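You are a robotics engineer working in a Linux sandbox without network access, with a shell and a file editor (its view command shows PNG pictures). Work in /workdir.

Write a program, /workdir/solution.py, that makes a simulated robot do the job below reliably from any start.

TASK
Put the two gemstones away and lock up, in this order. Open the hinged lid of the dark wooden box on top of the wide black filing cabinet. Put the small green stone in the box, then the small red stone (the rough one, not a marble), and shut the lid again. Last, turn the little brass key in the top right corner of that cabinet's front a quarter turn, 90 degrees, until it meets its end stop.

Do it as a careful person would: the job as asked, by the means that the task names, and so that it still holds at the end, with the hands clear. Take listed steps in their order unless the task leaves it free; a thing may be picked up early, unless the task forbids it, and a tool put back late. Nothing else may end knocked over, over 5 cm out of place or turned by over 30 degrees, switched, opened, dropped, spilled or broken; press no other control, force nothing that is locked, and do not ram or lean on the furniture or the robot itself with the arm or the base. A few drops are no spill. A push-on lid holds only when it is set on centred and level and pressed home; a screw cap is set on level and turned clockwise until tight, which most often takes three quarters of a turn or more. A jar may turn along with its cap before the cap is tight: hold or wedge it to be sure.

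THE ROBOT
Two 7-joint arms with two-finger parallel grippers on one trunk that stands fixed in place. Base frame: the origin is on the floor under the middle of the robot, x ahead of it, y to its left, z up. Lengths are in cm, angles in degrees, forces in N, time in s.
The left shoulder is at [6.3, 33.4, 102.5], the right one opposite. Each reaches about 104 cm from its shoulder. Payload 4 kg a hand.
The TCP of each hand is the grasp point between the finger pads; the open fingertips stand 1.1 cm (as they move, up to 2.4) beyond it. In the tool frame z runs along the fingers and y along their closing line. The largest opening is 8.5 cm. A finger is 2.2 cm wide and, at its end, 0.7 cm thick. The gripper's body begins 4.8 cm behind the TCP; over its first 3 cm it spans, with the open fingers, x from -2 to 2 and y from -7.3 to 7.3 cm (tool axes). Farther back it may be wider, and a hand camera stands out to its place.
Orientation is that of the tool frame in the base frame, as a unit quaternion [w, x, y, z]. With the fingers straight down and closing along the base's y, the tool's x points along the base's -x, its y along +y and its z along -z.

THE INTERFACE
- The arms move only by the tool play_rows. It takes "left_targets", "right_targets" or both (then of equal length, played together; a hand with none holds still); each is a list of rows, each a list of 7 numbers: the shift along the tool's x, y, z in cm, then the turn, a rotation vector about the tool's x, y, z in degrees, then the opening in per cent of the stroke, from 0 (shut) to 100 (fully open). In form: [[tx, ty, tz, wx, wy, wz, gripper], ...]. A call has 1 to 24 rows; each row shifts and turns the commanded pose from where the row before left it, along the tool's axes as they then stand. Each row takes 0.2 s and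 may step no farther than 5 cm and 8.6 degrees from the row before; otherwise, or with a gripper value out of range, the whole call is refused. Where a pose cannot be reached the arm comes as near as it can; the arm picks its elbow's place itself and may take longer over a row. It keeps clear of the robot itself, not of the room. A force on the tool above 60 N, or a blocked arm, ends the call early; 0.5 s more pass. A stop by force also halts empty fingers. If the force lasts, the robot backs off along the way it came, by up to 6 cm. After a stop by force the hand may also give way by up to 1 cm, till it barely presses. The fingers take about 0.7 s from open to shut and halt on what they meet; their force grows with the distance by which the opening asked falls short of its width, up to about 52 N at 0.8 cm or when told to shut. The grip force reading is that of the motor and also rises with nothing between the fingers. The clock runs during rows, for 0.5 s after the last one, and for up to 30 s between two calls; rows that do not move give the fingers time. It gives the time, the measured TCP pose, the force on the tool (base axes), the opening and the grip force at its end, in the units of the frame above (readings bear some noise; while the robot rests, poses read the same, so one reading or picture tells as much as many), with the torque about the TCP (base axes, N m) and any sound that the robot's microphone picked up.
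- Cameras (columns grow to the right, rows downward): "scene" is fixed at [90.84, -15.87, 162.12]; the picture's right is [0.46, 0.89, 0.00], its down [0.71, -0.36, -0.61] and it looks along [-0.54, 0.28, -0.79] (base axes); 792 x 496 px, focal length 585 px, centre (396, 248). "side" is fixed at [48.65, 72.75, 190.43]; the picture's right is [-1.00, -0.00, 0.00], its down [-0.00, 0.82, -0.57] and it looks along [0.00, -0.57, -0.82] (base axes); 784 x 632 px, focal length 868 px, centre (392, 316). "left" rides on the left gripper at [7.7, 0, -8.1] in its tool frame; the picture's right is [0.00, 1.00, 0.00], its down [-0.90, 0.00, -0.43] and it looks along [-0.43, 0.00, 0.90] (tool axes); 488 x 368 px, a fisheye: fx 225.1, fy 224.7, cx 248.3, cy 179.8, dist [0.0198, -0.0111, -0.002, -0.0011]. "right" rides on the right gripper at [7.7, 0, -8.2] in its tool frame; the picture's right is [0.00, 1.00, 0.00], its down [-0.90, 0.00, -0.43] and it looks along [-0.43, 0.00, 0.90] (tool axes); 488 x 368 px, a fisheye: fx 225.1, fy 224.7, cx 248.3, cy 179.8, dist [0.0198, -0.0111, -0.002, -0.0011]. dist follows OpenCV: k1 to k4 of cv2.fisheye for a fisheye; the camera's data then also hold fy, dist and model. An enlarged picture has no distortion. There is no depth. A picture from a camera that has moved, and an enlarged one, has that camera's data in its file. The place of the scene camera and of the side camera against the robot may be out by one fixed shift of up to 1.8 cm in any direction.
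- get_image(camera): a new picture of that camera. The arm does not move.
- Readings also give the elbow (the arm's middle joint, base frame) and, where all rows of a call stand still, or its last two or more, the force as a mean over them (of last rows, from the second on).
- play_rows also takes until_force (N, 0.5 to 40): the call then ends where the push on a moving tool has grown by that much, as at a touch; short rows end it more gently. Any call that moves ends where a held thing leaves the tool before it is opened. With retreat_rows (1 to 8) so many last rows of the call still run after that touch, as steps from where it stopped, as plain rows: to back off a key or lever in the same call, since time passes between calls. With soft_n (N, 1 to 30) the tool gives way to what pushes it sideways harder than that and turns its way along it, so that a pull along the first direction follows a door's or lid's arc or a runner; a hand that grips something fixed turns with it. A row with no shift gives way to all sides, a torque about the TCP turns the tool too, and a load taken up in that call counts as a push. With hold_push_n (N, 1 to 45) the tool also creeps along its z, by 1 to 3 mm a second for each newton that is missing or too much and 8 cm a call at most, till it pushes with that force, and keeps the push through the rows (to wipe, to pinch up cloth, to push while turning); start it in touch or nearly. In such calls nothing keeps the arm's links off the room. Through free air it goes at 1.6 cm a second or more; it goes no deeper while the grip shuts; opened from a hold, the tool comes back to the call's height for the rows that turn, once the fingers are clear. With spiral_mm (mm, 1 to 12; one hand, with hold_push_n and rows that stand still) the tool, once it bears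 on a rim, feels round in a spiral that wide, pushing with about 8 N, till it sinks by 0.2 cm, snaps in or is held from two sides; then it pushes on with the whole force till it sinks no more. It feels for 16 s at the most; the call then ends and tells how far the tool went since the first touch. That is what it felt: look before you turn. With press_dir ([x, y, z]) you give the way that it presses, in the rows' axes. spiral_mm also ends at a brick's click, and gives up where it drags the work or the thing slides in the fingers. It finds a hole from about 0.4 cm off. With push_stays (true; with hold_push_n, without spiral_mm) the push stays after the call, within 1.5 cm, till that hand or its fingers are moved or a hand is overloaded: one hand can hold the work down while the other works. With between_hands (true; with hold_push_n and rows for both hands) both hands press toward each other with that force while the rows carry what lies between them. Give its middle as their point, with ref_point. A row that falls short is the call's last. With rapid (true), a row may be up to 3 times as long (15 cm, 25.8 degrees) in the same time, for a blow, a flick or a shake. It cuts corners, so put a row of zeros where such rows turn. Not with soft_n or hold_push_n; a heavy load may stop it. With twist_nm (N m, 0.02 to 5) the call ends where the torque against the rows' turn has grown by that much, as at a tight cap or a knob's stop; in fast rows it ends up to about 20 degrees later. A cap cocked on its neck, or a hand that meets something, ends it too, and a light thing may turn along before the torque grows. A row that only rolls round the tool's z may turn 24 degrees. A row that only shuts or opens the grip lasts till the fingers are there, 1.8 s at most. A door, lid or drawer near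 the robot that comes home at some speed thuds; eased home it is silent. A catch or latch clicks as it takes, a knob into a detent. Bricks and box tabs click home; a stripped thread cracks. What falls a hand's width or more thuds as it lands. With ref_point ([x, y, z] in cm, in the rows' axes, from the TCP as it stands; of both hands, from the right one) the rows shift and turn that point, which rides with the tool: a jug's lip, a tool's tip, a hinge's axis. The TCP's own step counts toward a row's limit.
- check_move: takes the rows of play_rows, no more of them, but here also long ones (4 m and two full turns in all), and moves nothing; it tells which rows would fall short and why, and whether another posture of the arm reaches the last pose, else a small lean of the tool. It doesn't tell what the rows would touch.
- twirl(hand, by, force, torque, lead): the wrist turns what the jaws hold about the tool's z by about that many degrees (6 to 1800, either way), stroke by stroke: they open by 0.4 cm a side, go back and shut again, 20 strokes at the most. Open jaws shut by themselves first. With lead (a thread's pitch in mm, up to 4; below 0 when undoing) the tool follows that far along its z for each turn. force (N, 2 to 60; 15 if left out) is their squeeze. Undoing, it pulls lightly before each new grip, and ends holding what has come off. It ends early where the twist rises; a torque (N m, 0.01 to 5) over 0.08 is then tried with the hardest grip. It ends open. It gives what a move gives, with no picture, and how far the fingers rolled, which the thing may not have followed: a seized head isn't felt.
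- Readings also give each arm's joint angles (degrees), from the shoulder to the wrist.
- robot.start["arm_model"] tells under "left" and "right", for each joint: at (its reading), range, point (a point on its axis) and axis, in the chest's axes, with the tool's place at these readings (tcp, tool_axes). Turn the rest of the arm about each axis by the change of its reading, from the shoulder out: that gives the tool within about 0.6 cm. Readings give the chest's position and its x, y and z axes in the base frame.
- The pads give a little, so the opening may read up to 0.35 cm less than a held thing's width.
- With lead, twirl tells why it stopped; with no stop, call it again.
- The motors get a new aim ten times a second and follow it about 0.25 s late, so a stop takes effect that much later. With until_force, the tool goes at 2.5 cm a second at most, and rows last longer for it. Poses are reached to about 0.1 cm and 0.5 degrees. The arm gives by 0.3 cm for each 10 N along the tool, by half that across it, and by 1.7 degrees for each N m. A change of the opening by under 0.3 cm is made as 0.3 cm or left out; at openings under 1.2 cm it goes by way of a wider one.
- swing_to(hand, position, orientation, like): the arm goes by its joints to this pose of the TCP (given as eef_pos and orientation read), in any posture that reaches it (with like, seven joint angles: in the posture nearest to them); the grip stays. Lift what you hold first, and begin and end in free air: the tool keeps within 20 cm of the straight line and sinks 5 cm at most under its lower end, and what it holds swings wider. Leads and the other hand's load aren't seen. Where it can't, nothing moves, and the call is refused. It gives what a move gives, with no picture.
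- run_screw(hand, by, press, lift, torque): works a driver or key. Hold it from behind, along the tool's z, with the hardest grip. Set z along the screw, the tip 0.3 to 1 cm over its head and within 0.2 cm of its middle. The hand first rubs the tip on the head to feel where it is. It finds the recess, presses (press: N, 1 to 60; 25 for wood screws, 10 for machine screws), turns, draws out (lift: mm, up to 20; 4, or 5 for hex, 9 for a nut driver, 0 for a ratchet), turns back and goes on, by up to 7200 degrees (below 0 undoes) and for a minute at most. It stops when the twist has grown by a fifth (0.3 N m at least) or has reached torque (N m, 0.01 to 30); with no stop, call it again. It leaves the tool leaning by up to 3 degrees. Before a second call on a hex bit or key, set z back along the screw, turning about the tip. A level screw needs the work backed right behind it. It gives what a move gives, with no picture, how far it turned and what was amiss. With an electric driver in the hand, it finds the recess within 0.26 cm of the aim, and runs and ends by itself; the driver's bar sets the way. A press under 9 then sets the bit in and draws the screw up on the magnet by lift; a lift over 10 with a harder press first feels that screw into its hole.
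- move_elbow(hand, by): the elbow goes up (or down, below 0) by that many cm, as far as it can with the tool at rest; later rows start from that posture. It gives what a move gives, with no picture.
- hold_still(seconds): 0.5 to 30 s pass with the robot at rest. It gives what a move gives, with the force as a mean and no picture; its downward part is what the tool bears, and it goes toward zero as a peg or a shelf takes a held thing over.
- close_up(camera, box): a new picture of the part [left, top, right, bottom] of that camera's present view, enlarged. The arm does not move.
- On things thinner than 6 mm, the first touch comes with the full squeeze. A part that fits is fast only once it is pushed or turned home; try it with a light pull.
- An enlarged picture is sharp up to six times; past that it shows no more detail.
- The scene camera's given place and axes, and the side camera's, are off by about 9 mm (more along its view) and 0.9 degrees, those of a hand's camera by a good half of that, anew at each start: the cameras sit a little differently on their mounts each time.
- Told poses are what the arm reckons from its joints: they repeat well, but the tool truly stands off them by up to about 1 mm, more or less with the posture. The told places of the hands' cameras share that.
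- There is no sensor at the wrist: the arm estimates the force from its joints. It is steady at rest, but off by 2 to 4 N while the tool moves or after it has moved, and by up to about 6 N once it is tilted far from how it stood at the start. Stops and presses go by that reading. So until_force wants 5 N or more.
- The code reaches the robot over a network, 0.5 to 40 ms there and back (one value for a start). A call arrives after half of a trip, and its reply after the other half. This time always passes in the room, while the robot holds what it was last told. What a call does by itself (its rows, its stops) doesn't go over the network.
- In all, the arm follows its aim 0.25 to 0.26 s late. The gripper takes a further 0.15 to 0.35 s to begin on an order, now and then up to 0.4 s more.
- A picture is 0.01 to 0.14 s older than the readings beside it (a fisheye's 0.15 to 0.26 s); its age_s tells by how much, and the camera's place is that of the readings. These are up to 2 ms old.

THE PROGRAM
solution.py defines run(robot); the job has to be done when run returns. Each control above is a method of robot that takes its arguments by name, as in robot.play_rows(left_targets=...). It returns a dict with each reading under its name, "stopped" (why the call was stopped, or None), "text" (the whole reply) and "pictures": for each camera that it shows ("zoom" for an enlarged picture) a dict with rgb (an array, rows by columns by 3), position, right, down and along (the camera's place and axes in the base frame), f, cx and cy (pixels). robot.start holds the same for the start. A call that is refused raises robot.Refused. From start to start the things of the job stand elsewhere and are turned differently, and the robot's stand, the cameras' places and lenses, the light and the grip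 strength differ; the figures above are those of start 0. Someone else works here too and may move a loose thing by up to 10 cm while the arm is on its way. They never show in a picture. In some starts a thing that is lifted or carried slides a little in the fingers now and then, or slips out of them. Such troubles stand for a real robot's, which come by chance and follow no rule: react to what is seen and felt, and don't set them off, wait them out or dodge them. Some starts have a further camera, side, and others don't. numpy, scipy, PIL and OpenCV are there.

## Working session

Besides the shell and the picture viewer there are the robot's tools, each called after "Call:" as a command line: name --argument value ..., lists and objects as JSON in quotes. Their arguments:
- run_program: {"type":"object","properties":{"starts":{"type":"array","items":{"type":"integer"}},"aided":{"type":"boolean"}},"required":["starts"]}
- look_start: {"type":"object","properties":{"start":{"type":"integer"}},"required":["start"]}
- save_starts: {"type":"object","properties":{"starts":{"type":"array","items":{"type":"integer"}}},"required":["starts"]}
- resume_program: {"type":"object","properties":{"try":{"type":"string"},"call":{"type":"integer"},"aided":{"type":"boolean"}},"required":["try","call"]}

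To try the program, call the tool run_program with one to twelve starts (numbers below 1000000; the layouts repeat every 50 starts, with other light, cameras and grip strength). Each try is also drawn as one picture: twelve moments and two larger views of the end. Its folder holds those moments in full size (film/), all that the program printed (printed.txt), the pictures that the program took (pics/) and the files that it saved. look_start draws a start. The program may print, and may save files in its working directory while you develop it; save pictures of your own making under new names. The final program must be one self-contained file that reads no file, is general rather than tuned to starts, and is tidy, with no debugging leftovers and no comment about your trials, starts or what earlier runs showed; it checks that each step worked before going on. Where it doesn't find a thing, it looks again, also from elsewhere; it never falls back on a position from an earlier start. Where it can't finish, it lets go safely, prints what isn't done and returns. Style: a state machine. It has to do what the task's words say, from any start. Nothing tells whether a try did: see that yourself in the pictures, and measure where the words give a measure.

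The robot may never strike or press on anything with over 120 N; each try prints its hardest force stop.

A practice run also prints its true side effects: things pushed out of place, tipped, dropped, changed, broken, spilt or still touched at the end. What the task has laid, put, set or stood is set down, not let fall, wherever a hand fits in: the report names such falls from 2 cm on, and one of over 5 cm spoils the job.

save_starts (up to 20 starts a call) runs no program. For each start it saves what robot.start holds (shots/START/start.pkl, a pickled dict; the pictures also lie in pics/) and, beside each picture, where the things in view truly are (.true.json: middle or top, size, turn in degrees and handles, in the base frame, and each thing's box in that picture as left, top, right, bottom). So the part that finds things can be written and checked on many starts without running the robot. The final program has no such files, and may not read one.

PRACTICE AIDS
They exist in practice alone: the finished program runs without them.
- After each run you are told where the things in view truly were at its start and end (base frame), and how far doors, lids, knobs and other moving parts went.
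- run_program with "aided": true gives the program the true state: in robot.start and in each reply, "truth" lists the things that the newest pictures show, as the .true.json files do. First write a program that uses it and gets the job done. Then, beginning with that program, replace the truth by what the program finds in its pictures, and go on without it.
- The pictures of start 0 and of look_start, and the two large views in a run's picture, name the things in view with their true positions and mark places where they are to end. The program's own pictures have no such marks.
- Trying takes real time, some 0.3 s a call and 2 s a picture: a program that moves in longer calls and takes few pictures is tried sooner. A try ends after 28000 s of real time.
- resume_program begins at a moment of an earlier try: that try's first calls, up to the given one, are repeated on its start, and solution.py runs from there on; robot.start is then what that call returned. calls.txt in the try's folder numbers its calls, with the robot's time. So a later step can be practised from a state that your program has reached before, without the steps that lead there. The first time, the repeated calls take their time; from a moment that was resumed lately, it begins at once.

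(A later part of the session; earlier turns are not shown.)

```bash
cd /workdir && cat src/20_planning.py
```

```text
# ---------------------------------------------------------------- planning

@dataclass
class Plan:
    poses: np.ndarray       # the path, from the stand-off on
    joints: np.ndarray      # the posture at its beginning
    cost: float
    gap: float = 0.0        # the opening on the way in
    detail: object = None


def shortage(value, wanted):
    """0 where a value is as large as wanted, and 1 where there is nothing of it."""
    return np.maximum(1 - value / wanted, 0)


def cheapest(plans):
    return min((plan for plan in plans if plan), key=lambda plan: plan.cost, default=None)


def pick_path(arm, paths, costs, solids, tries=240):
    """Of many tool paths, the cheapest that the arm can follow in one posture; its index is the detail."""
    chain = arm.chain
    costs = np.where(chain.stretch(paths).max(1) < 0, costs + arm.whim(len(costs)), np.inf)
    order = [i for i in np.argsort(costs)[:tries] if np.isfinite(costs[i])]
    best = None
    for begin in range(0, len(order), 30):
        if best and best.cost < costs[order[begin]] + 0.5:
            break
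        seeds = arm.seeds()
        index = np.repeat(order[begin:begin + 30], len(seeds))
        joints, miss = chain.inverse(paths[index, 0], np.tile(seeds, (len(index) // len(seeds), 1)), 24, pull=0.5)
        index, joints = index[miss < 0.1], joints[miss < 0.1]
        if not len(index):
            continue
        postures, miss = chain.track(paths[index], joints)
        margin = chain.margin(postures).min(1)
        jump = np.abs(np.diff(postures, axis=1)).max((1, 2), initial=0)
        bend = np.abs(postures[..., 5]).min(1)
        room = clearance(*chain.link_balls(postures), solids + chain.trunk).min(1)
        total = (costs[index] + 3 * shortage(margin, 25) ** 2 + 2 * shortage(bend, 25) + 4 * shortage(room, 4) ** 2
                 + (postures[:, 0, 5] < 0) + np.abs(joints - arm.joints).sum(1) / 350)
        total[(miss > 0.1) | (margin < 8) | (jump > 40) | (room < 0.7)] = np.inf
        i = total.argmin()
        if np.isfinite(total[i]) and (not best or total[i] < best.cost):
            best = Plan(paths[index[i]], joints[i], total[i], detail=index[i])
    return best


def stand_off(pose, distances, way=None):
    """Poses that lead up to a pose: along the tool, or along a given way."""
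    way = -pose[..., :3, 2] if way is None else way
    return shift(np.asarray(distances, float)[:, None] * way[..., None, :]) @ pose[..., None, :, :]


@dataclass
class Pinch:
    """A hold on the tab by its two ends, on which the hand pivots while the lid swings.

    The pitch is the hand's angle about the hinge, from the lid's normal towards the tab; the lean
    tips the hand along the hinge; bite is how far the pads reach past the pivot, across and along them.
    """
    roll: float
    lean: float
    pitches: tuple
    pivot: tuple
    bite: tuple
    outward = 0.0

    def gap(self):
        return 2 * TAB_HALF[1] * np.cos(np.radians(self.lean)) + 0.6 * abs(np.sin(np.radians(self.lean)))

    def openings(self):
        """On the way to the tab, and while it is held."""
        return self.gap() + 1.2, self.gap() - 0.2

    def in_lid(self, part):
        """The tool's pose in the lid's frame at this part of the swing."""
        pitch = self.pitches[0] + part * (self.pitches[1] - self.pitches[0])
        depth = fingertip(self.gap()) - self.bite[1] - TAB_HALF[1] * abs(np.sin(np.radians(self.lean)))
        across = (PAD_HALF_WIDTH - self.bite[0]) * np.cos(np.radians(self.roll))
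        return (shift(self.pivot) @ spin(Y, pitch) @ spin(X, self.lean) @ hand_down(self.roll, 0)
                @ shift([across, 0, -depth]))


@dataclass
class Fork:
    """The tab lies loosely between the pads, one above it and one below; yaw is about the lid's normal."""
    roll: float
    yaw: float
    outward = 1.0

    def gap(self):
        return 1.3

    def openings(self):
        return 1.7, self.gap()

    def in_lid(self, part):
        side = np.sign(self.yaw)
        corner = [2 * LID_HALF[0] + 0.22, 0.9 * side * np.cos(np.radians(2 * self.yaw)), TAB_MIDDLE[2]]
        return (shift(corner + 0 * part[:, None]) @ spin(Z, self.yaw) @ along(Y, -side * PAD_HALF_WIDTH)
                @ spin(Y, -90.0) @ spin(Z, self.roll) @ along(Z, -fingertip(self.gap())))


def swing_path(hold, box, target, count):
    """By two stand-offs to the tab, round the hinge to the target angle, and off the tab again."""
    parts = np.linspace(0, 1, count)
    lids = box.lid_frame(box.angle + parts * (target - box.angle))
    swing = lids @ hold.in_lid(parts)
    ways = unit(hold.outward * lids[:, :3, 0] - swing[:, :3, 2])
    near, away = stand_off(swing[0], [3.5], ways[0]), stand_off(swing[-1], [4.5], ways[-1])
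    return np.concatenate([stand_off(near[0], [7], unit(ways[0] + Z)), near, swing, away])


def eased_swing(hold, box, target):
    """The swing in fine steps that slow down at its end. While the lid stands up, a pinch bears down
    on the hinge a little, so that the loose box is not lifted."""
    parts = np.sin(np.linspace(0.0, 1.0, 25)[1:] * np.pi / 2) * 0.6 + np.linspace(0.0, 1.0, 25)[1:] * 0.4
    angles = box.angle + parts * (target - box.angle)
    bearing = (1 - hold.outward) * 0.1 * np.clip((angles - 30) / 40, 0, 1)
    return box.lid_frame(angles) @ along(X, -bearing) @ hold.in_lid(parts)


@functools.lru_cache(maxsize=None)
def firmest_pinches(lean):
    """For each pair of pitches, the pinch with the deepest bite that keeps the pads off the lid between them."""
    pitches = np.array([-42, -38, -34, -29, -22, -12, 0, 12, 24, 40, 56, 72, 88, 102, 114, 124, 133, 141, 148.0])
    pivots = ((14.95, 0.0, 0.4), (15.07, 0.0, 0.53), (15.07, 0.0, 0.27))
    holds = list(itertools.product(pivots, itertools.product(*[(0.14, 0.22, 0.3, 0.4, 0.55, 0.8)] * 2)))
    x, y, z = grid(np.linspace(-1, 1, 15), (-1, 1), np.linspace(-1, 1, 25))
    rim = np.stack([x, y, z], -1)[(abs(x) == 1) | (z == 1)]
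    lid, free, firmness = Block(shift(LID_MIDDLE), LID_HALF), [], []
    for pivot, bite in holds:
        pinch = Pinch(0.0, lean, (0, 1), pivot, bite)
        points = np.concatenate([apply(pad.frame, rim * pad.half) for pad in pads(pinch.gap())])
        poses, links = pinch.in_lid(pitches), hand_balls(round(pinch.openings()[0], 1), fingers=False)
        free.append(np.minimum(lid.distance(apply(poses, points)).min(1), hand_clearance(poses, links, [lid])) > 0.1)
        firmness.append(min(bite) + 0.1 * max(bite) + TAB_MIDDLE[0] + TAB_HALF[0] - pivot[0])
    blocked = np.cumsum(np.pad(~np.array(free), ((0, 0), (1, 0))), 1)
    found = []
    for i, j in itertools.product(range(len(pitches)), repeat=2):
        scores = np.where(blocked[:, max(i, j) + 1] == blocked[:, min(i, j)], firmness, 0)
        if scores.max() > 0:
            found.append((scores.max(), Pinch(0.0, lean, (pitches[i], pitches[j]), *holds[scores.argmax()])))
    return found


def tab_holds(swing):
    """All holds that suit a swing of the lid by this angle, each with its cost."""
    for roll, yaw in itertools.product((90.0, -90.0), (15, 30, 45, 58, 68, 76, 82, 86)):
        for side in (1, -1):
            yield 1.0 + np.sin(np.radians(2 * yaw)) ** 2 + (yaw > 80), Fork(roll, side * yaw)
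    for lean, roll in itertools.product((0, 10, -10, 19, -19, 26, -26, 32, -32), (0.0, 180.0)):
        for firmness, pinch in firmest_pinches(abs(lean)):
            pivoting = (pinch.pitches[1] - pinch.pitches[0]) / swing
            if -0.15 <= pivoting <= 1.4:
                cost = 12 * shortage(firmness, 0.8) ** 2 + (lean / 17) ** 2 + abs(pivoting)
                yield cost, replace(pinch, roll=roll, lean=lean)


def plan_lid(arm, scene, targets):
    """A hold that takes the lid to one of the target angles, each of which comes with a handicap."""
    box, solids, best = scene.box, scene.solids(lid=False), None
    for target, handicap in targets:
        if best and best.cost < handicap + 2:
            break
        costs, holds = zip(*tab_holds(target - box.angle))
        paths = np.array([swing_path(hold, box, target, 9) for hold in holds])
        costs = handicap + np.array(costs) + 8 * np.maximum(paths[:, :, 2, 2].max(1), 0)
        costs[arm.chain.stretch(paths).max(1) > 0] = np.inf
        to_lid = np.linalg.inv(box.lid_frame(np.linspace(box.angle, target, 9)))
        for rank, i in enumerate(np.argsort(costs)):
            if rank > 400 or np.isinf(costs[i]):
                costs[i] = np.inf
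                continue
            balls = hand_balls(round(holds[i].openings()[0], 1), fingers=False)
            room = hand_clearance(paths[i], balls, solids).min()
            off_lid = hand_clearance(to_lid @ paths[i, 2:-1], balls, [Block(shift(LID_MIDDLE), LID_HALF)]).min()
            off_box = hand_clearance(paths[i], hand_balls(round(holds[i].gap(), 1)), [box.body(Walls)]).min()
            costs[i] += 5 * shortage(room, 2.0) ** 2 + 2 * shortage(off_lid, 0.6) ** 2
            if room < 0.05 or off_lid < 0.05 or off_box < 0.05:
                costs[i] = np.inf
        plan = pick_path(arm, paths, costs, solids)
        if plan:
            hold = holds[plan.detail]
            best = cheapest([best, replace(plan, gap=hold.openings()[0], detail=(hold, target))])
    return best


def stone_grasps(stone, top, heading, tilt):
    """Tool poses that hold a lying stone, with the fingertips just off the cabinet's top."""
    tip = fingertip(stone.breadth(heading + 90))
    sine, cosine = np.sin(np.radians(tilt)), np.cos(np.radians(tilt))
    slide = np.clip(0.8 * np.tan(np.radians(tilt)), -0.6, 0.6)
    depth = (stone.middle[2] - top - 0.3 - PAD_HALF_WIDTH * abs(sine) + slide * sine) / cosine
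    return shift(stone.middle) @ hand_down(heading, tilt) @ shift(np.stack([slide, 0 * tip, depth - tip], -1))


def plan_pick(arm, scene, stone, near=None):
    """A way to a lying stone; with near, one that begins close to that pose."""
    heading, tilt, spare, upward = grid(stone.heading + np.arange(0, 360, 10), np.arange(-50, 51, 10), (2.2, 1.2), (0, 1))
    grasps = stone_grasps(stone, scene.top(), heading, tilt)
    way = unit(np.where(upward[:, None] > 0, Z, -grasps[:, :3, 2]))
    paths = stand_off(grasps, [9, 6, 3, 1.5, 0], way)
    breadth = stone.breadth(heading + 90)
    gaps = np.round((breadth + spare) * 2) / 2
    others = scene.solids(but=[stone.name], furniture=False) + scene.furniture()[1:]
    room, above = np.full(len(paths), -1.0), np.zeros(len(paths))
    for gap in np.unique(gaps):
        some = (gaps == gap) & (arm.chain.stretch(paths).max(1) < 0)
        room[some] = hand_clearance(paths[some], hand_balls(gap), others).min(1)
        above[some] = hand_clearance(grasps[some], hand_balls(gap, fingers=False), scene.furniture()[:1])
    askew = np.radians(heading - stone.heading)
    costs = (1.2 * np.sin(2 * askew) ** 2 + 2 * (breadth - stone.width) + (tilt / 30) ** 2 + (2.2 - spare)
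             + 6 * shortage(room, 2.0) ** 2 + 0.1 * upward)
    if near is not None:
        costs += Rotation.from_matrix(near[:3, :3].T @ grasps[:, :3, :3]).magnitude() * 2
    costs[(room < 0.25) | (above < 0.8)] = np.inf
    plan = pick_path(arm, paths, costs, scene.solids())
    return plan and replace(plan, gap=gaps[plan.detail], detail=(heading[plan.detail], tilt[plan.detail]))


def stone_sag(poses, stone, held):
    """How far a held stone reaches below its middle; held is its frame in the tool's."""
    upward = (poses @ held)[..., 2, :3]
    return np.linalg.norm(upward * [stone.length / 2, stone.width / 2, STONE_HEIGHT / 2], axis=-1)


def plan_stow(arm, scene, stone, held, gap):
    """A way into the box that brings the held stone as near to its floor as the hand fits."""
    box = scene.box
    floor = box.frame[2, 3] + BOX_FLOOR
    balls = hand_balls(gap + 0.8)
    inside = [s for s in scene.stones if s.name != stone.name and s.middle is not None and box.holds(s.middle)]
    outer = [solid for solid in scene.solids(but=[s.name for s in scene.stones]) if not isinstance(solid, Walls)]
    outer = [solid for solid in outer if solid.distance(apply(box.frame, 14 * Z)) < 30]
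    to_shoulder = arm.chain.shoulder - place_of(box.frame)
    away = np.degrees(np.arctan2(-to_shoulder[1], -to_shoulder[0]))

    def rate(values):
        x, y, lift, heading, tilt, lean, upward = values.T
        poses = hand_down(heading, tilt) @ spin(X, lean)
        middle = apply(box.frame, np.stack([x, y, 0 * x], -1).clip(-5, 5))
        middle[:, 2] = floor + stone_sag(poses, stone, held) + np.abs(lift)
        poses = shift(middle - apply(poses, place_of(held))) @ poses
        way = unit(upward.clip(0, 1)[:, None] * Z - (1 - upward.clip(0, 1))[:, None] * poses[:, :3, 2])
        paths = np.concatenate([stand_off(along(Z, 0.8) @ poses, [13.5, 9, 6, 3, 0], way), poses[:, None]], 1)
        carried = apply(paths, place_of(held))[..., None, :]
        walls = np.minimum(hand_clearance(paths, balls, [box.body(Walls)]),
                           clearance(carried, stone.length / 2 - 0.2, [box.body(Walls), box.lid()])).min(1)
        room = hand_clearance(paths[:, ::2], balls, outer).min(1)
        room = np.minimum(room, hand_clearance(poses, balls, [box.lid()]))
        tips = apply(poses, balls[0])[..., 2].min(1) - 0.36 - floor
        stretch = arm.chain.stretch(paths).max(1)
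        apart = np.min([np.linalg.norm((middle - s.middle)[:, :2], axis=1) for s in inside] or [np.hypot(x, y) * 1.3], 0)
        beside = hand_clearance(poses, balls, [s.solid() for s in inside])
        costs = (2.5 * np.abs(lift) + 5 * shortage(walls, 0.8) ** 2 + 5 * shortage(room, 1.2) ** 2
                 + 6 * shortage(tips, 0.3) * 0.3 + (4 if inside else 1.5) * shortage(apart, 4.0) + 0.5 * shortage(beside, 0.3).clip(0, 3)
                 + (tilt / 45) ** 2 + (lean / 30) ** 2 + np.maximum(stretch + 0.8, 0) + 5 * np.maximum(stretch, 0))
        return paths, costs, (walls > 0.25) & (room > 0.3) & (stretch < 0) & (np.abs(lift) < 4)

    facing = np.degrees(np.arctan2(box.frame[1, 0], box.frame[0, 0]))
    found = []
    for heading in facing + np.arange(45, 360, 90):
        off = np.radians(heading - away)
        mean = np.array([0, 0, 0.3, heading, 15 * np.cos(off), 15 * np.sin(off), 0.3])
        for effort in (1, 3):
            values, costs = refine(lambda values: rate(values)[1], mean, [2.5, 2.5, effort, 18, 18, 15, 0.4],
                                   rounds=6 + 3 * effort, count=110 * effort, seed=int(heading) % 360)
            paths, costs, fits = rate(values[:60:4])
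            found += [(paths[i], costs[i], abs(values[4 * i, 2])) for i in np.flatnonzero(fits)]
            if min((cost for _, cost, _ in found), default=99) < 5:
                break
    if not found:
        return None
    paths, costs, lifts = map(np.array, zip(*found))
    plan = pick_path(arm, paths, costs, scene.solids())
    return plan and replace(plan, gap=gap, detail=lifts[plan.detail])


def plan_lay(arm, scene, stone, held, arms):
    """A way to lay the held stone on a free spot of the top, if it can be within reach of all the arms."""
    x, y, heading = grid(np.arange(7, 30, 3.0), np.arange(7, 42, 3.0), np.arange(0, 360, 30.0))
    frames = scene.cabinet @ shift(np.stack([x, y, 0 * x + STONE_HEIGHT / 2], -1)) @ spin(Z, heading)
    paths = stand_off(frames @ np.linalg.inv(held), [8, 4, 0], Z)
    others = scene.solids(but=[stone.name], furniture=False) + scene.furniture()[1:]
    room = hand_clearance(paths[:, ::2], hand_balls(6.0), others).min(1)
    free = clearance(place_of(frames)[:, None] + np.outer([0, 8, 16], Z), 0.0, others)
    far = np.max([np.linalg.norm(place_of(frames) - each.chain.shoulder, axis=1) for each in arms], 0)
    costs = np.where(room > 1, 6 * shortage(free, 10) + 3 * shortage(room, 4) + far / 8, np.inf)
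    return pick_path(arm, paths, costs, scene.solids())


def key_poses(key, slope, roll, angles):
    """Tool poses that hold the key's bow while it turns; key is the bow's middle, x into the lock."""
    sine, cosine = np.sin(np.radians(slope)), np.cos(np.radians(slope))
    bite = 0.9
    back = bite * cosine + PAD_HALF_WIDTH * sine - 0.9
    return (key @ spin(X, angles) @ along(X, -max(back, 0)) @ hand_down(0.0, 90 - slope) @ spin(Z, roll)
            @ along(Z, bite - fingertip(0.3)))


def plan_key(arm, scene, key):
    slopes, rolls = grid(np.arange(10, 91, 10), (0.0, 180.0))
    turns = [key_poses(key.frame, slope, roll, np.linspace(min(key.angle, 60), 100, 8)) for slope, roll in zip(slopes, rolls)]
    paths = np.array([np.concatenate([stand_off(t[0], [7, 3]), t, stand_off(t[-1], [3, 7])]) for t in turns])
    room = hand_clearance(paths, hand_balls(2.5, fingers=False), scene.solids() + arm.chain.trunk).min(1)
    costs = np.where(room > 0.4, (slopes / 70) ** 2 + 4 * shortage(room, 1.5) ** 2 + rolls / 180, np.inf)
    plan = pick_path(arm, paths, costs, scene.solids())
    return plan and replace(plan, gap=2.5, detail=(slopes[plan.detail], rolls[plan.detail]))


def plan_look(arm, scene, points, distance, towards=Z, apart=()):
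    """A pose from which the hand's camera sees most of the points from about this far and this side.

    It keeps away from the places in apart, from which pictures have been taken already.
    """
    rng, count, middle = np.random.default_rng(3), 2500, points.mean(0)
    ways = unit(unit(towards) + 0.33 * rng.standard_normal((count, 3)))
    eyes = middle + ways * distance * rng.uniform(0.8, 1.3, (count, 1))
    outward = np.degrees(np.arctan2(*(middle - arm.chain.shoulder)[1::-1]))
    poses = hand_down(outward + rng.uniform(-60, 60, count), rng.uniform(0, 75, count))
    poses = shift(eyes - apply(poses, apply(np.linalg.inv(arm.sight.tool), arm.sight.eye))) @ poses
    keep = arm.chain.stretch(poses) < -0.5
    if not keep.any():
        return None
    poses, eyes, ways = poses[keep], eyes[keep], ways[keep]
    seen = arm.sight.sees(apply(arm.sight.tool @ np.linalg.inv(poses), points))
    for screen in scene.screens():
        seen &= ~screen.hides(points, eyes[:, None])
    costs = 12 * (1 - seen.mean(1)) + 6 * (1 - ways @ unit(towards)) + np.linalg.norm(eyes - middle, axis=1) / distance * 2
    for eye in apart:
        costs += 6 * shortage(np.linalg.norm(eyes - eye, axis=1), 22)
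    best = np.argsort(costs)[:300]
    room = hand_clearance(poses[best], hand_balls(STROKE), scene.solids() + arm.chain.trunk)
    costs = np.where(room > 3, costs[best] + 3 * shortage(room, 8), np.inf)
    return pick_path(arm, poses[best, None], costs, scene.solids(), tries=90)


def plan_transit(arm, end, balls, solids, floor=None):
    """Postures to swing through to a posture, clear of the solids; with floor, low over that block if it can be."""
    chain, begin, ready, rng = arm.chain, arm.joints, arm.ready, np.random.default_rng(2)
    parts = np.linspace(0, 1, 12)[:, None]

    def rooms(joints):
        hand = hand_clearance(chain.forward(joints)[0], balls, solids)
        return np.minimum(hand, clearance(*chain.link_balls(joints), solids))

    def rate(routes):
        joints = routes[:, :-1, None] + parts * np.diff(routes, axis=1)[:, :, None]
        joints = joints.reshape(len(routes), -1, 7)
        tool = place_of(chain.forward(joints)[0])
        from_ends = [np.abs(joints - posture).max(-1) for posture in (begin, end)]
        wanted = np.minimum.reduce([np.full(joints.shape[:2], 2.5)] + [r + d / 8 for r, d in zip(at_ends, from_ends)])
        lack = np.maximum(wanted - rooms(joints), 0).max(1)
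        length = np.linalg.norm(np.diff(tool, axis=1), axis=-1).sum(1)
        cost = length / 10 + np.abs(np.diff(routes, axis=1)).max(-1).sum(1) / 60 + 8 * lack
        if floor:
            beyond = np.maximum(np.abs(floor.local(tool)[..., :2]) - floor.half[:2] + 4, 0).max(-1)
            cost += beyond.mean(1) + 0.1 * floor.distance(tool).max(1)
        return lack, cost

    at_ends = rooms(np.array([begin, end])) - 0.1
    mean, spread = np.linspace(begin, end, 4)[1:3], np.full((2, 7), 14.0)
    (lack,), (cost,) = rate(np.array([[begin, *mean, end]]))
    if lack == 0 and not floor:
        return [end]
    best = cost - 0.5, lack, []
    for count in range(12):
        vias = mean + spread * rng.standard_normal((36, 2, 7))
        if count == 0:
            homeward = np.array([1, 1, 1, 1, 0.5, 0.5, 0]) * (ready - mean)
            vias = 0.4 * vias + 0.6 * mean + rng.uniform(0, 1, (36, 1, 1)) * homeward
        vias = np.clip(vias, chain.limits[:, 0] + 10, chain.limits[:, 1] - 10)
        lack, cost = rate(np.concatenate([np.tile(begin, (36, 1, 1)), vias, np.tile(end, (36, 1, 1))], 1))
        elite = np.argsort(cost)[:6]
        mean, spread = vias[elite].mean(0), 0.5 * spread + 0.5 * vias[elite].std(0)
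        if cost[elite[0]] < best[0]:
            best = cost[elite[0]], lack[elite[0]], vias[elite[0]]
        if count >= 3 and best[1] < 0.3:
            break
    if best[1] > 1.5:
        raise Trouble("no clear way for the arm")
    return [*best[2], end]
```

```bash
cd /workdir && cat src/50_arm.py src/60_job.py src/90_dev.py
```

```text
# ---------------------------------------------------------------- the arms

class Arm:
    """One arm with its gripper and its camera."""
    SEEDS = np.array([[15, 30, swivel, 70, 0, bend, roll] for swivel, bend, roll in
                      [(0, 55, -120), (0, 55, 0), (0, 55, 120), (0, -45, -120), (0, -45, 0), (0, -45, 120),
                       (45, 55, -60), (-45, 55, 60)]], float)

    def __init__(self, robot, side):
        self.robot, self.side, self.chain = robot, side, Chain(robot.start, side)
        self.read(robot.start)
        self.asked, self.mount, self.sight = STROKE, np.eye(4), None
        self.doubt, self.rng = 0.0, np.random.default_rng(4)
        rest = shift([34, np.sign(self.chain.shoulder[1]) * 33, 112]) @ hand_down(0.0, 37)
        self.ready = self.chain.inverse(rest[None], np.array([[20, -20, 0, 120, 0, 45, -30.0]]), 50, pull=0.5)[0][0]

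    def at_rest(self):
        """The room that this arm takes up while it waits."""
        hand = apply(self.chain.forward(self.ready)[0], hand_balls(STROKE)[0])
        return [Cloud(self.chain.link_balls(self.ready)[0], 7.0), Cloud(hand, 4.0)]

    def seeds(self):
        return np.vstack([self.SEEDS, self.joints])

    def whim(self, count):
        """Noise on the costs of plans, so that a step that failed is tried in another way."""
        return self.doubt * self.rng.random(count)

    def read(self, reply):
        self.pose, self.joints = read_pose(reply, self.side), np.array(reply[self.side + "_joint angles"])
        self.gap, self.squeeze = reply[self.side + "_finger_gap"], reply[self.side + "_gripper_force"]
        return reply.get("stopped")

    def rows(self, poses, step, turn):
        rows, pose = [], self.pose
        for goal in poses:
            twist, way = turn_between(pose, goal), place_of(goal) - place_of(pose)
            count = int(np.ceil(max(np.linalg.norm(way) / step, np.linalg.norm(twist) / turn, 0.1)))
            for _ in range(count):
                rows.append([*map(float, [*way / count @ pose[:3, :3], *twist / count]), 100 * self.asked / STROKE])
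                pose = shift(way / count) @ pose @ spin(twist / count, 1.0)
        return rows

    def move(self, poses, step=3.0, turn=6.0, **stops):
        """Takes the tool straight through the poses; tells why it was stopped, if it was."""
        rows = self.rows(poses, step, turn)
        for begin in range(0, len(rows), 24):
            stopped = self.read(self.robot.play_rows(**{self.side + "_targets": rows[begin:begin + 24]}, **stops))
            if stopped:
                return stopped
        return None

    def reach(self, poses, **options):
        """As move, where nothing should be in the way."""
        stopped = self.move(poses, **options)
        if stopped or np.linalg.norm(place_of(self.pose) - place_of(poses[-1])) > 0.8:
            raise Trouble(f"the {self.side} hand did not get there ({stopped})")

    def check(self, poses):
        rows = self.rows(poses, 400, 360)
        if "every row is in reach" not in self.robot.check_move(**{self.side + "_targets": rows})["text"]:
            raise Trouble(f"the {self.side} arm cannot follow the path")

    def grip(self, gap):
        gap = float(np.clip(gap, 0, STROKE))
        if abs(gap - self.asked) > 0.05:
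            self.asked = gap
            self.read(self.robot.play_rows(**{self.side + "_targets": [[0] * 6 + [100 * gap / STROKE]]}))

    def swing(self, joints, splits=2):
        """Goes by the joints to a posture nearby."""
        pose, begin = self.chain.forward(joints)[0], self.joints
        try:
            reply = self.robot.swing_to(hand=self.side, position=place_of(pose).tolist(), like=joints.tolist(),
                                        orientation=np.roll(Rotation.from_matrix(pose[:3, :3]).as_quat(), 1).tolist())
        except self.robot.Refused:
            if not splits:
                return self.reach([pose])
            self.swing((begin + joints) / 2, splits - 1)
            return self.swing(joints, splits - 1)
        if self.read(reply):
            raise Trouble(f"the {self.side} arm was stopped on its way ({reply['stopped']})")

    def travel(self, joints, scene, load=None):
        """Goes round everything in the scene to a posture; load is the stone in the fingers."""
        centres, radii = hand_balls(round(max(self.gap, self.asked), 1))
        if load:
            centres, radii = np.vstack([centres, 1.7 * Z]), np.append(radii, load.length / 2)
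        floor = block_between(scene.cabinet, (0, 0, -1), (CABINET_DEPTH, CABINET_WIDTH, 0)) if load else None
        for via in plan_transit(self, joints, (centres, radii), scene.solids() + self.chain.trunk, floor):
            hops = int(np.ceil(np.max(np.abs(via - self.joints) / [40, 40, 40, 40, 60, 60, 190]) - 0.01))
            for posture in np.linspace(self.joints, via, hops + 1)[1:]:
                self.swing(posture)

    def settle(self):
        self.read(self.robot.hold_still(seconds=0.5))

    def picture(self, box=None):
        """A view through the hand's camera; with box, that part of it enlarged."""
        if box is None:
            picture = self.robot.get_image(camera=self.side)["pictures"][self.side]
        else:
            picture = self.robot.close_up(camera=self.side, box=box)["pictures"]["zoom"]
        return View(picture, self.mount, self.pose, self.gap, self.sight.cast if self.sight else None)

    def look(self):
        self.settle()
        return self.picture()

    def look_at(self, point, radius):
        self.settle()
        return self.picture_of(point, radius)

    def picture_of(self, point, radius):
        """An enlarged view of the room round a point."""
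        point = apply(self.sight.tool @ np.linalg.inv(self.pose), point)
        size = np.array(self.sight.rgb.shape[1::-1])
        half = np.clip(radius * self.sight.scale(point), 35, 125)
        middle = np.clip(self.sight.project(point), half + 25, size - half - 25)
        return self.picture([int(edge) for edge in (*middle - half, *middle + half)])

    def calibrate(self):
        """Finds how the camera truly sits on the hand, from where it sees the fingers."""
        views = []
        for gap in (0, STROKE):
            self.grip(gap)
            self.settle()
            views.append(self.picture([138, 150, 358, 340]))
        mount = calibrate(*views)
        if mount is None:
            raise Trouble(f"the {self.side} camera does not see the fingers clearly")
        self.mount = mount
        self.sight = self.picture()

# ---------------------------------------------------------------- the job

class Job:
    """The state machine. Each state is a method that returns the next one, or None at the end."""
    TRIES, STEPS = 5, 70
    OPENINGS = ((97, 0), (90, 1.5), (82, 3), (74, 4.5), (66, 6))

    def __init__(self, robot):
        self.robot = robot
        self.right, self.left = self.arms = Arm(robot, "right"), Arm(robot, "left")
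        self.right.chain.trunk += self.left.at_rest()
        self.left.chain.trunk += self.right.at_rest()
        self.arm = self.right                       # the arm at work; the other one waits
        self.scene = Scene(stones=[Stone("green", 3.5, 3.3, (-0.15, -0.35)), Stone("red", 4.0, 3.1, (0.27, 0.4))])
        self.load = self.held = None                # the stone in the fingers, and its frame in the tool's
        self.way_out = []                           # poses that lead the hand back into the open
        self.key = self.key_stop = None             # the key as last seen, and its angle at the end stop
        self.lid_swings, self.key_turned = 0, False
        self.failures = Counter()

    def run(self):
        state = self.prepare
        for _ in range(self.STEPS):
            try:
                state = state()
            except (Trouble, self.robot.Refused) as trouble:
                print(f"{state.__name__}: {trouble}")
                state = self.after_trouble(state)
            if state is None:
                break
        self.finish()

    def after_trouble(self, state):
        step = state.__name__, len(self.loose_stones())
        self.failures[step] += 1
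        for arm in self.arms:
            arm.doubt = 0.8 * (self.failures[step] - 1)
        return self.recover if self.failures[step] < self.TRIES else None

    def loose_stones(self):
        return [stone for stone in self.scene.stones if not stone.stowed]

    # -- moves and looks that the states share

    def best_plan(self, planner, good):
        """The arm for a task, with its plan: the one at work if it is good enough, else the better one."""
        offers = []
        for arm in [self.arm] if self.load else self.arms:
            plan = planner(arm)
            if plan:
                offers.append((plan.cost + (arm is self.left), arm, plan))
                if plan.cost < good:
                    break
        return min(offers, key=lambda offer: offer[0])[1:] if offers else (None, None)

    def go(self, arm, plan):
        """Brings an arm to the beginning of its plan."""
        if not plan:
            raise Trouble("neither arm can get there")
        if arm is not self.arm:
            self.arm.travel(self.arm.ready, self.scene)
            self.arm = arm
        arm.travel(plan.joints, self.scene, self.load)
        if not self.load:
            arm.grip(plan.gap or STROKE)

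    def withdraw(self):
        if self.way_out:
            poses, self.way_out = self.way_out, []
            self.arm.move(poses)

    def view_of(self, points, distance, towards=Z, apart=()):
        """Takes a camera to where it sees the points well."""
        points, eyes = points.reshape(-1, 3), [view.eye for view in apart]

        def planner(arm):
            return plan_look(arm, self.scene, points, distance, towards, eyes)

        plan = planner(self.arm)
        self.go(*((self.arm, plan) if plan and plan.cost < 9 else self.best_plan(planner, 9)))

    def overview(self, earlier, height=5.0):
        """A new view of the cabinet's top, above all of what the earlier ones did not show."""
        points = over_top(self.scene.cabinet, height, 4.0).reshape(-1, 3)
        if self.scene.box:
            points = points[self.scene.box.body().distance(points) > 1]
        unseen = ~np.any([view.sees(points, self.scene.screens()) for view in earlier] + [np.zeros(len(points))], 0)
        self.view_of(points[unseen] if unseen.sum() > 3 else points, 45, apart=earlier)
        return self.arm.look()

    def refit_box(self, views):
        """Measures the box anew from close by; it has to be about where it was."""
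        box = track_box(views, self.scene.box)
        if box is None:
            raise Trouble("the box is not where it was")
        self.scene.box = box

    # -- states

    def prepare(self):
        """Both arms take up their waiting places and check their cameras; they look for the cabinet."""
        views = []
        for arm in self.arms:
            arm.travel(arm.ready, self.scene)
            if arm.sight is None:
                arm.calibrate()
            views += [arm.sight, View(self.robot.start["pictures"][arm.side], arm.mount,
                                      read_pose(self.robot.start, arm.side), cast=arm.sight.cast)]
        self.scene.cabinet = find_cabinet(views)
        if self.scene.cabinet is None:
            raise Trouble("the cabinet is not in sight")
        return self.survey

    def survey(self):
        """Looks the whole top over, from new places till the box is found."""
        scene, views = self.scene, []
        angles = {0.0, round(scene.box.angle) if scene.box else 0.0} | ({60.0, 90.0} if self.lid_swings else set())
        for count in range(1, 6):
            views.append(self.overview(views))
            if count == 1:
                continue
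            if scene.box is None:
                cabinet = find_cabinet(views + [arm.sight for arm in self.arms])
                scene.cabinet = scene.cabinet if cabinet is None else cabinet
            scene.clutter = {"goblet": find_goblet(views, scene), "dish": find_dish(views, scene)}
            box = find_box(views, scene, angles)
            if box:
                scene.box = box
                for stone in self.loose_stones():
                    stone.middle = None if stone is self.load else find_stone(views, scene, stone)
                return self.inspect if box.angle else self.decide
        raise Trouble("the box is not in sight")

    def inspect(self):
        """Looks at the box from above: how its lid stands, and what is in it."""
        scene, box = self.scene, self.scene.box
        floor = plane(box.frame, *[np.linspace(-5, 5, 4)] * 2, BOX_FLOOR + 1.5).reshape(-1, 3)
        outline = np.concatenate([box.lid().grown(0.5).corners(), box.body().grown(0.5).corners()[::2]])
        self.view_of(np.concatenate([floor, outline]) if box.angle else outline, 34)
        views = [self.arm.look()]
        views.append(self.arm.picture_of(apply(box.frame, 10 * Z), 14))
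        self.refit_box(views)
        for stone in scene.stones if scene.box.angle else ():
            found = None if stone is self.load else find_stowed(views, scene.box, stone)
            if found is not None:
                stone.middle, stone.stowed = found, True
        return self.decide

    def decide(self):
        angle = self.scene.box.angle
        if self.loose_stones():
            if self.load:
                return self.stow_stone
            return self.open_lid if angle < 62 or (angle < 86 and self.lid_swings < 2) else self.fetch_stone
        if angle > 0:
            return self.shut_lid
        return None if self.key_turned else self.turn_key

    def open_lid(self):
        angle = self.scene.box.angle
        targets = [target for target in self.OPENINGS if target[0] > angle + 6]
        arm, plan = self.best_plan(lambda arm: plan_lid(arm, self.scene, targets), 5)
        if not plan and angle >= 62:
            self.lid_swings += 1
            return self.decide
        self.swing_lid(arm, plan)
        return self.inspect

    def shut_lid(self):
        targets = [(0, 0)] + [(angle, 6) for angle in (60, 72) if angle < self.scene.box.angle - 12]
        self.swing_lid(*self.best_plan(lambda arm: plan_lid(arm, self.scene, targets), 5))
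        return self.inspect

    def swing_lid(self, arm, plan):
        """Takes the lid by its tab to the plan's angle."""
        self.go(arm, plan)
        (hold, target), views = plan.detail, []
        for stage in (1, 2):
            views.append(arm.look_at(place_of(self.scene.box.tab().frame), 16 - 4 * stage))
            views += [arm.picture()] * (stage == 1)
            self.refit_box(views)
            path = swing_path(hold, self.scene.box, target, 22)
            if stage == 1:
                self.way_out = [arm.pose]
                arm.reach(path[1:2])
        arm.check(path[1::2])
        self.way_out.insert(0, path[1])
        arm.reach(path[1:3], step=0.5, until_force=12)
        arm.grip(hold.openings()[1])
        if isinstance(hold, Pinch) and arm.squeeze < 6:
            raise Trouble("the fingers missed the tab")
        self.lid_swings += 1
        stopped = arm.move(eased_swing(hold, self.scene.box, target))
        self.way_out = [shift(place_of(path[-1]) - place_of(path[-2])) @ arm.pose]
        if stopped:
            self.way_out = [arm.pose @ along(Z, -5)]
            raise Trouble(f"the lid did not follow ({stopped})")
        arm.grip(hold.openings()[0])
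        self.scene.box = replace(self.scene.box, angle=float(target))
        self.withdraw()

    def fetch_stone(self):
        scene, stone, views = self.scene, self.loose_stones()[0], []
        while stone.middle is None:
            if len(views) == 5:
                raise Trouble(f"the {stone.name} stone is not in sight")
            views.append(self.overview(views, height=1.0))
            stone.middle = find_stone(views, scene, stone)

        def planner(arm):
            plan = plan_pick(arm, scene, stone)
            if not plan:
                return None
            stow = plan_stow(arm, scene, stone, np.linalg.inv(plan.poses[-1]) @ stone.frame(), stone.width)
            return replace(plan, cost=plan.cost + (min(stow.cost, 12) if stow else 12))

        arm, plan = self.best_plan(planner, 6)
        for _ in range(4):
            self.go(arm, plan)
            measured = measure_stone(arm.look_at(stone.middle, 7), scene, stone)
            if measured is None:
                stone.middle = None
                return self.fetch_stone
            stone.middle, stone.heading = measured
            plan = plan_pick(arm, scene, stone, near=arm.pose)
            if plan and np.linalg.norm(turn_between(arm.pose, plan.poses[0])) < 25 \
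                    and np.linalg.norm(place_of(plan.poses[0] - arm.pose)) < 4:
                break
        else:
            raise Trouble(f"no steady way to the {stone.name} stone")
        arm.grip(plan.gap)
        self.way_out = list(plan.poses[2::-1])
        arm.reach(plan.poses[:3])
        arm.reach(plan.poses[3:], step=0.5, until_force=10)
        measured = measure_stone(arm.look_at(stone.middle, 5), scene, stone)
        if measured is None or np.linalg.norm(measured[0] - stone.middle) > 0.8:
            stone.middle = measured and measured[0]
            self.withdraw()
            return self.fetch_stone
        arm.grip(0)
        if arm.gap > 1.2:
            self.load, self.held = stone, np.linalg.inv(arm.pose) @ stone.frame()
        stone.middle = None
        self.withdraw()
        self.check_load()
        return self.stow_stone

    def check_load(self):
        if self.arm.gap < 1.2 or not self.load:
            self.load = None
            raise Trouble("the stone is not in the fingers")

    def stow_stone(self):
        scene, stone, arm = self.scene, self.load, self.arm
        plan = plan_stow(arm, scene, stone, self.held, arm.gap)
        if not plan or plan.detail > 1.8:
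            other = self.left if arm is self.right else self.right
            better = plan_stow(other, scene, stone, self.held, arm.gap)
            if better and (not plan or better.detail < plan.detail - 0.5) and better.detail < 1.8:
                return self.hand_over
        self.go(arm, plan)
        self.check_load()
        before = scene.box
        self.refit_box([arm.look()])
        poses = scene.box.frame @ np.linalg.inv(before.frame) @ plan.poses
        self.way_out = list(poses[-3::-1])
        arm.reach(poses[:3])
        self.check_load()
        arm.move([*poses[3:], along(Z, -0.4 * (plan.detail < 0.3)) @ poses[-1]], step=0.5, until_force=7)
        self.check_load()
        self.let_go()
        return self.inspect

    def let_go(self):
        self.arm.grip(self.arm.gap + 0.9)
        self.load = None
        self.withdraw()

    def hand_over(self):
        """Lays the stone down where both arms reach it."""
        self.lay_down()
        return self.fetch_stone

    def lay_down(self):
        scene, stone, arm = self.scene, self.load, self.arm
        plan = plan_lay(arm, scene, stone, self.held, self.arms)
        self.go(arm, plan)
        self.way_out = list(plan.poses[-2::-1])
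        arm.move([*plan.poses, along(Z, -0.6) @ plan.poses[-1]], step=0.5, until_force=7)
        self.check_load()
        stone.middle = apply(arm.pose, place_of(self.held)) * [1, 1, 0] + (scene.top() + STONE_HEIGHT / 2) * Z
        self.let_go()

    def look_at_key(self):
        """Measures the key from two sides; returns the views."""
        scene, views = self.scene, []
        corner = plane(scene.cabinet, (-4.0, -1.0), (1, 4, 8), -2.5)
        for towards in (-0.5 * X - Y + 0.6 * Z, -X + 0.6 * Z):
            self.view_of(corner, 24, towards)
            views.append(self.arm.look_at(corner.mean((0, 1)), 7))
        key = find_key(views, scene.cabinet)
        if key is None:
            raise Trouble("the key is not in sight")
        self.key = key
        return views

    def turn_key(self):
        scene, views = self.scene, self.look_at_key()
        arm, plan = self.best_plan(lambda arm: plan_key(arm, scene, self.key), 9)
        self.go(arm, plan)
        key = fit_key(views + [arm.look_at(place_of(self.key.frame), 5)], self.key, (0.3, 5))[0]
        if self.key_stop is None:
            self.key_stop = key.angle + KEY_TURN
        begin = min(key.angle + 2, self.key_stop - 10)
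        poses = functools.partial(key_poses, key.frame, *plan.detail)
        self.way_out = list(stand_off(poses(begin), [7]))
        arm.reach(stand_off(poses(begin), [3]))
        arm.reach([poses(begin)], step=0.5, until_force=12)
        arm.grip(0)
        stopped = arm.move(poses(np.linspace(begin, self.key_stop - 7, 23)[1:]), twist_nm=1.5)
        if not stopped:
            arm.move(poses(self.key_stop + np.linspace(-6.4, 7, 24)), twist_nm=0.5)
        self.way_out = [arm.pose @ along(Z, -7)]
        arm.grip(plan.gap)
        self.withdraw()
        return self.check_key

    def check_key(self):
        self.look_at_key()
        if abs(self.key.angle - self.key_stop) > 5:
            raise Trouble(f"the key stands {self.key_stop - self.key.angle:.0f} degrees short of its stop")
        self.key_turned = True
        return self.decide

    def recover(self):
        """Frees the hand after trouble, and looks at everything again."""
        arm = self.arm
        arm.settle()
        if self.load and arm.gap < 1.2:
            self.load = None
        if not self.load and self.way_out:
            arm.grip(max(arm.gap + 1.0, arm.asked))
        self.withdraw()
        return self.prepare if self.scene.cabinet is None else self.survey

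    def finish(self):
        """Leaves the hands empty and clear, and tells what is not done."""
        for step in (self.recover, lambda: self.load and self.lay_down(), lambda: self.arm.travel(self.arm.ready, self.scene)):
            try:
                step()
            except (Trouble, self.robot.Refused) as trouble:
                print(f"finish: {trouble}")
        undone = [f"the {stone.name} stone is not in the box" for stone in self.loose_stones()]
        undone += ["the lid is not shut"] * bool(self.scene.box and self.scene.box.angle)
        undone += ["the key is not turned"] * (not self.key_turned)
        print("Not done: " + "; ".join(undone) if undone else "Done.")


def run(robot):
    Job(robot).run()

# ---- dev only
import pickle, time, traceback, copy
TRUTH = True
np.set_printoptions(precision=2, suppress=True, linewidth=200)
class Spy:
    def __init__(s, robot):
        s.r=robot; s.start=robot.start; s.Refused=robot.Refused; s.truth={}; s.t=0; s.n=0; s.f=open('log.txt','w'); s.views=[]; s.take(robot.start); s.depth=0
    def take(s,r):
        for t in r.get('truth') or []: s.truth[t['name']]=t
    def log(s,*a): print(f'{s.t:6.1f} #{s.n}',*a,file=s.f,flush=True)
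    def __getattr__(s,name):
        def call(**k):
            s.n+=1
            try: r=getattr(s.r,name)(**k)
            except s.Refused as e: s.log('  REFUSED',name,str(e)[:200]); raise
            s.take(r); s.t=r.get('time_s',s.t)
            h=k.get('hand') or ('left' if 'left_targets' in k else 'right')
            if name=='play_rows':
                rows=k[h+'_targets']; snd=[l for l in r['text'].split('\n') if 'sound' in l.lower() or 'heard' in l.lower()]
                s.log('  .rows',h[0],len(rows),f'g{rows[-1][-1]:.0f}','F',r[h+'_contact_force'],'T',r[h+'_wrist_torque'],'gap',r[h+'_finger_gap'],r[h+'_gripper_force'],(r['stopped'] or '')[:90],*snd)
            if name=='swing_to': s.log('  .swing',h[0],np.array(k['position']).round(),'dq',int(np.abs(np.array(r[h+'_joint angles'])-k['like']).max()),r['stopped'] or '')
            if name=='check_move' and 'every row' not in r['text']: s.log('  CHECK',r['text'][:400])
            return r
        return call
def _tbox(T):
    b=T.get('keepsake box'); l=T.get('keepsake box lid')
    if not (b and l): return None
    a=np.array(l['axis']); h1=np.degrees(np.arctan2(a[0],-a[1])); h=b['yaw']-90.; h+=0.5*((h1-h+180)%360-180)
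    B=Box(standing([*b['centre'][:2],h]),float(l['now']) if l['now']>.5 else 0.)
    e=np.mean([np.zeros(3),np.array(l['pivot'])-place_of(B.lid_frame()),np.array(l['handles'][0])-place_of(B.tab().frame)],0)
    return Box(shift(e*[1,1,0])@B.frame,B.angle)
def _short(x):
    if isinstance(x,Plan): return f'Plan c{x.cost:.1f} gap{x.gap:.1f} {x.detail} q{x.joints.round()}'.replace('np.float64','').replace('np.int64','')
    if isinstance(x,Box):
        v=box_values(x); t=_tbox(SPY.truth)
        if not t: return f'Box{v}'
        d=v-box_values(t); d[2]=(d[2]+180)%360-180
        return f"Box true{box_values(t).round(1)} err{d.round(1)} tab{t.tab().local(place_of(x.tab().frame))}"
    if isinstance(x,Key):
        k=SPY.truth.get('filing cabinet key')
        return f'Key{place_of(x.frame)} {x.angle:.1f}'+(f" err{place_of(x.frame)-k['handles'][0]} now {k['now']}" if k else '')
    if isinstance(x,(tuple,list)): return '('+', '.join(map(_short,x[:1] if x and isinstance(x[0],Column) else x[:3]))+')'
    if isinstance(x,Column): return f'Col{x.foot}'
    if isinstance(x,np.ndarray): return str(x[:3,3] if x.shape==(4,4) else x)
    if isinstance(x,float): return f'{x:.2f}'
    return str(x)
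def _true(name,a,r,tr):
    t=_tbox(SPY.truth)
    if name=='find_box' and t: return t
    if name=='track_box' and t: return t
    return r
CALLS=[]
def _wrap(name):
    f=globals()[name]
    def g(*a,**k):
        if SPY.depth: return f(*a,**k)
        keep=name[:4] in('find','fit_','meas','trac')
        if keep: CALLS.append((name,SPY.t,[[getattr(v,'idx',None) for v in x] if isinstance(x,list) and x and isinstance(x[0],View) else x.idx if isinstance(x,View) else _plain(x) for x in a],copy.deepcopy(SPY.truth)))
        t=time.process_time(); SPY.depth+=1
        try: r=f(*a,**k)
        finally: SPY.depth-=1
        who=a[0].side[0] if isinstance(a[0],Arm) else ''
        st=[x for x in a if isinstance(x,Stone)]; tr=st and SPY.truth.get({'green':'malachite stone','red':'jasper stone'}[st[0].name])
        SPY.log(' ',name,who,f'[{len(CALLS)-1}]' if keep else '',_short(r) if name!='plan_transit' else len(r),*( [st[0].name] if st else []),*(['true',tr['centre'],tr['yaw']] if tr and keep else []),f'{time.process_time()-t:.1f}s',f'score {getattr(track_box,"score",0):.2f}' if name=='track_box' else '')
        return _true(name,a,r,tr) if TRUTH else r
    globals()[name]=g
def _plain(x):
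    if isinstance(x,(Box,Stone,Scene,Column,Key)): return (type(x).__name__,{k:_plain(v) for k,v in vars(x).items()})
    if isinstance(x,dict): return {k:_plain(v) for k,v in x.items()}
    if isinstance(x,list): return [_plain(v) for v in x]
    return x
for _n in 'calibrate find_cabinet find_box track_box find_goblet find_dish find_stone find_stowed measure_stone find_key fit_key plan_lid plan_pick plan_stow plan_lay plan_key plan_look plan_transit'.split(): _wrap(_n)
_vinit=View.__init__
def _vi(s,picture,*a,**k):
    _vinit(s,picture,*a,**k); s.idx=len(SPY.views); SPY.views.append((picture,a,k,SPY.t))
View.__init__=_vi
def _state(name):
    f=getattr(Job,name)
    def g(self):
        SPY.log(name.upper())
        try: return f(self)
        except Trouble as e: SPY.log('TROUBLE',e); raise
    g.__name__=name; setattr(Job,name,g)
for _n in 'prepare survey inspect open_lid shut_lid fetch_stone stow_stone hand_over turn_key check_key recover finish'.split():
    if hasattr(Job,_n): _state(_n)
def run(robot):
    global SPY
    SPY=Spy(robot)
    try: Job(SPY).run()
    except Exception: SPY.log(traceback.format_exc()); print(traceback.format_exc()[-600:])
    finally:
        for p,*_ in SPY.views: p['rgb']=cv2.imencode('.png',p['rgb'])[1] if p['rgb'].ndim==3 else p['rgb']
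        pickle.dump((SPY.views,CALLS),open('views.pkl','wb'))
```

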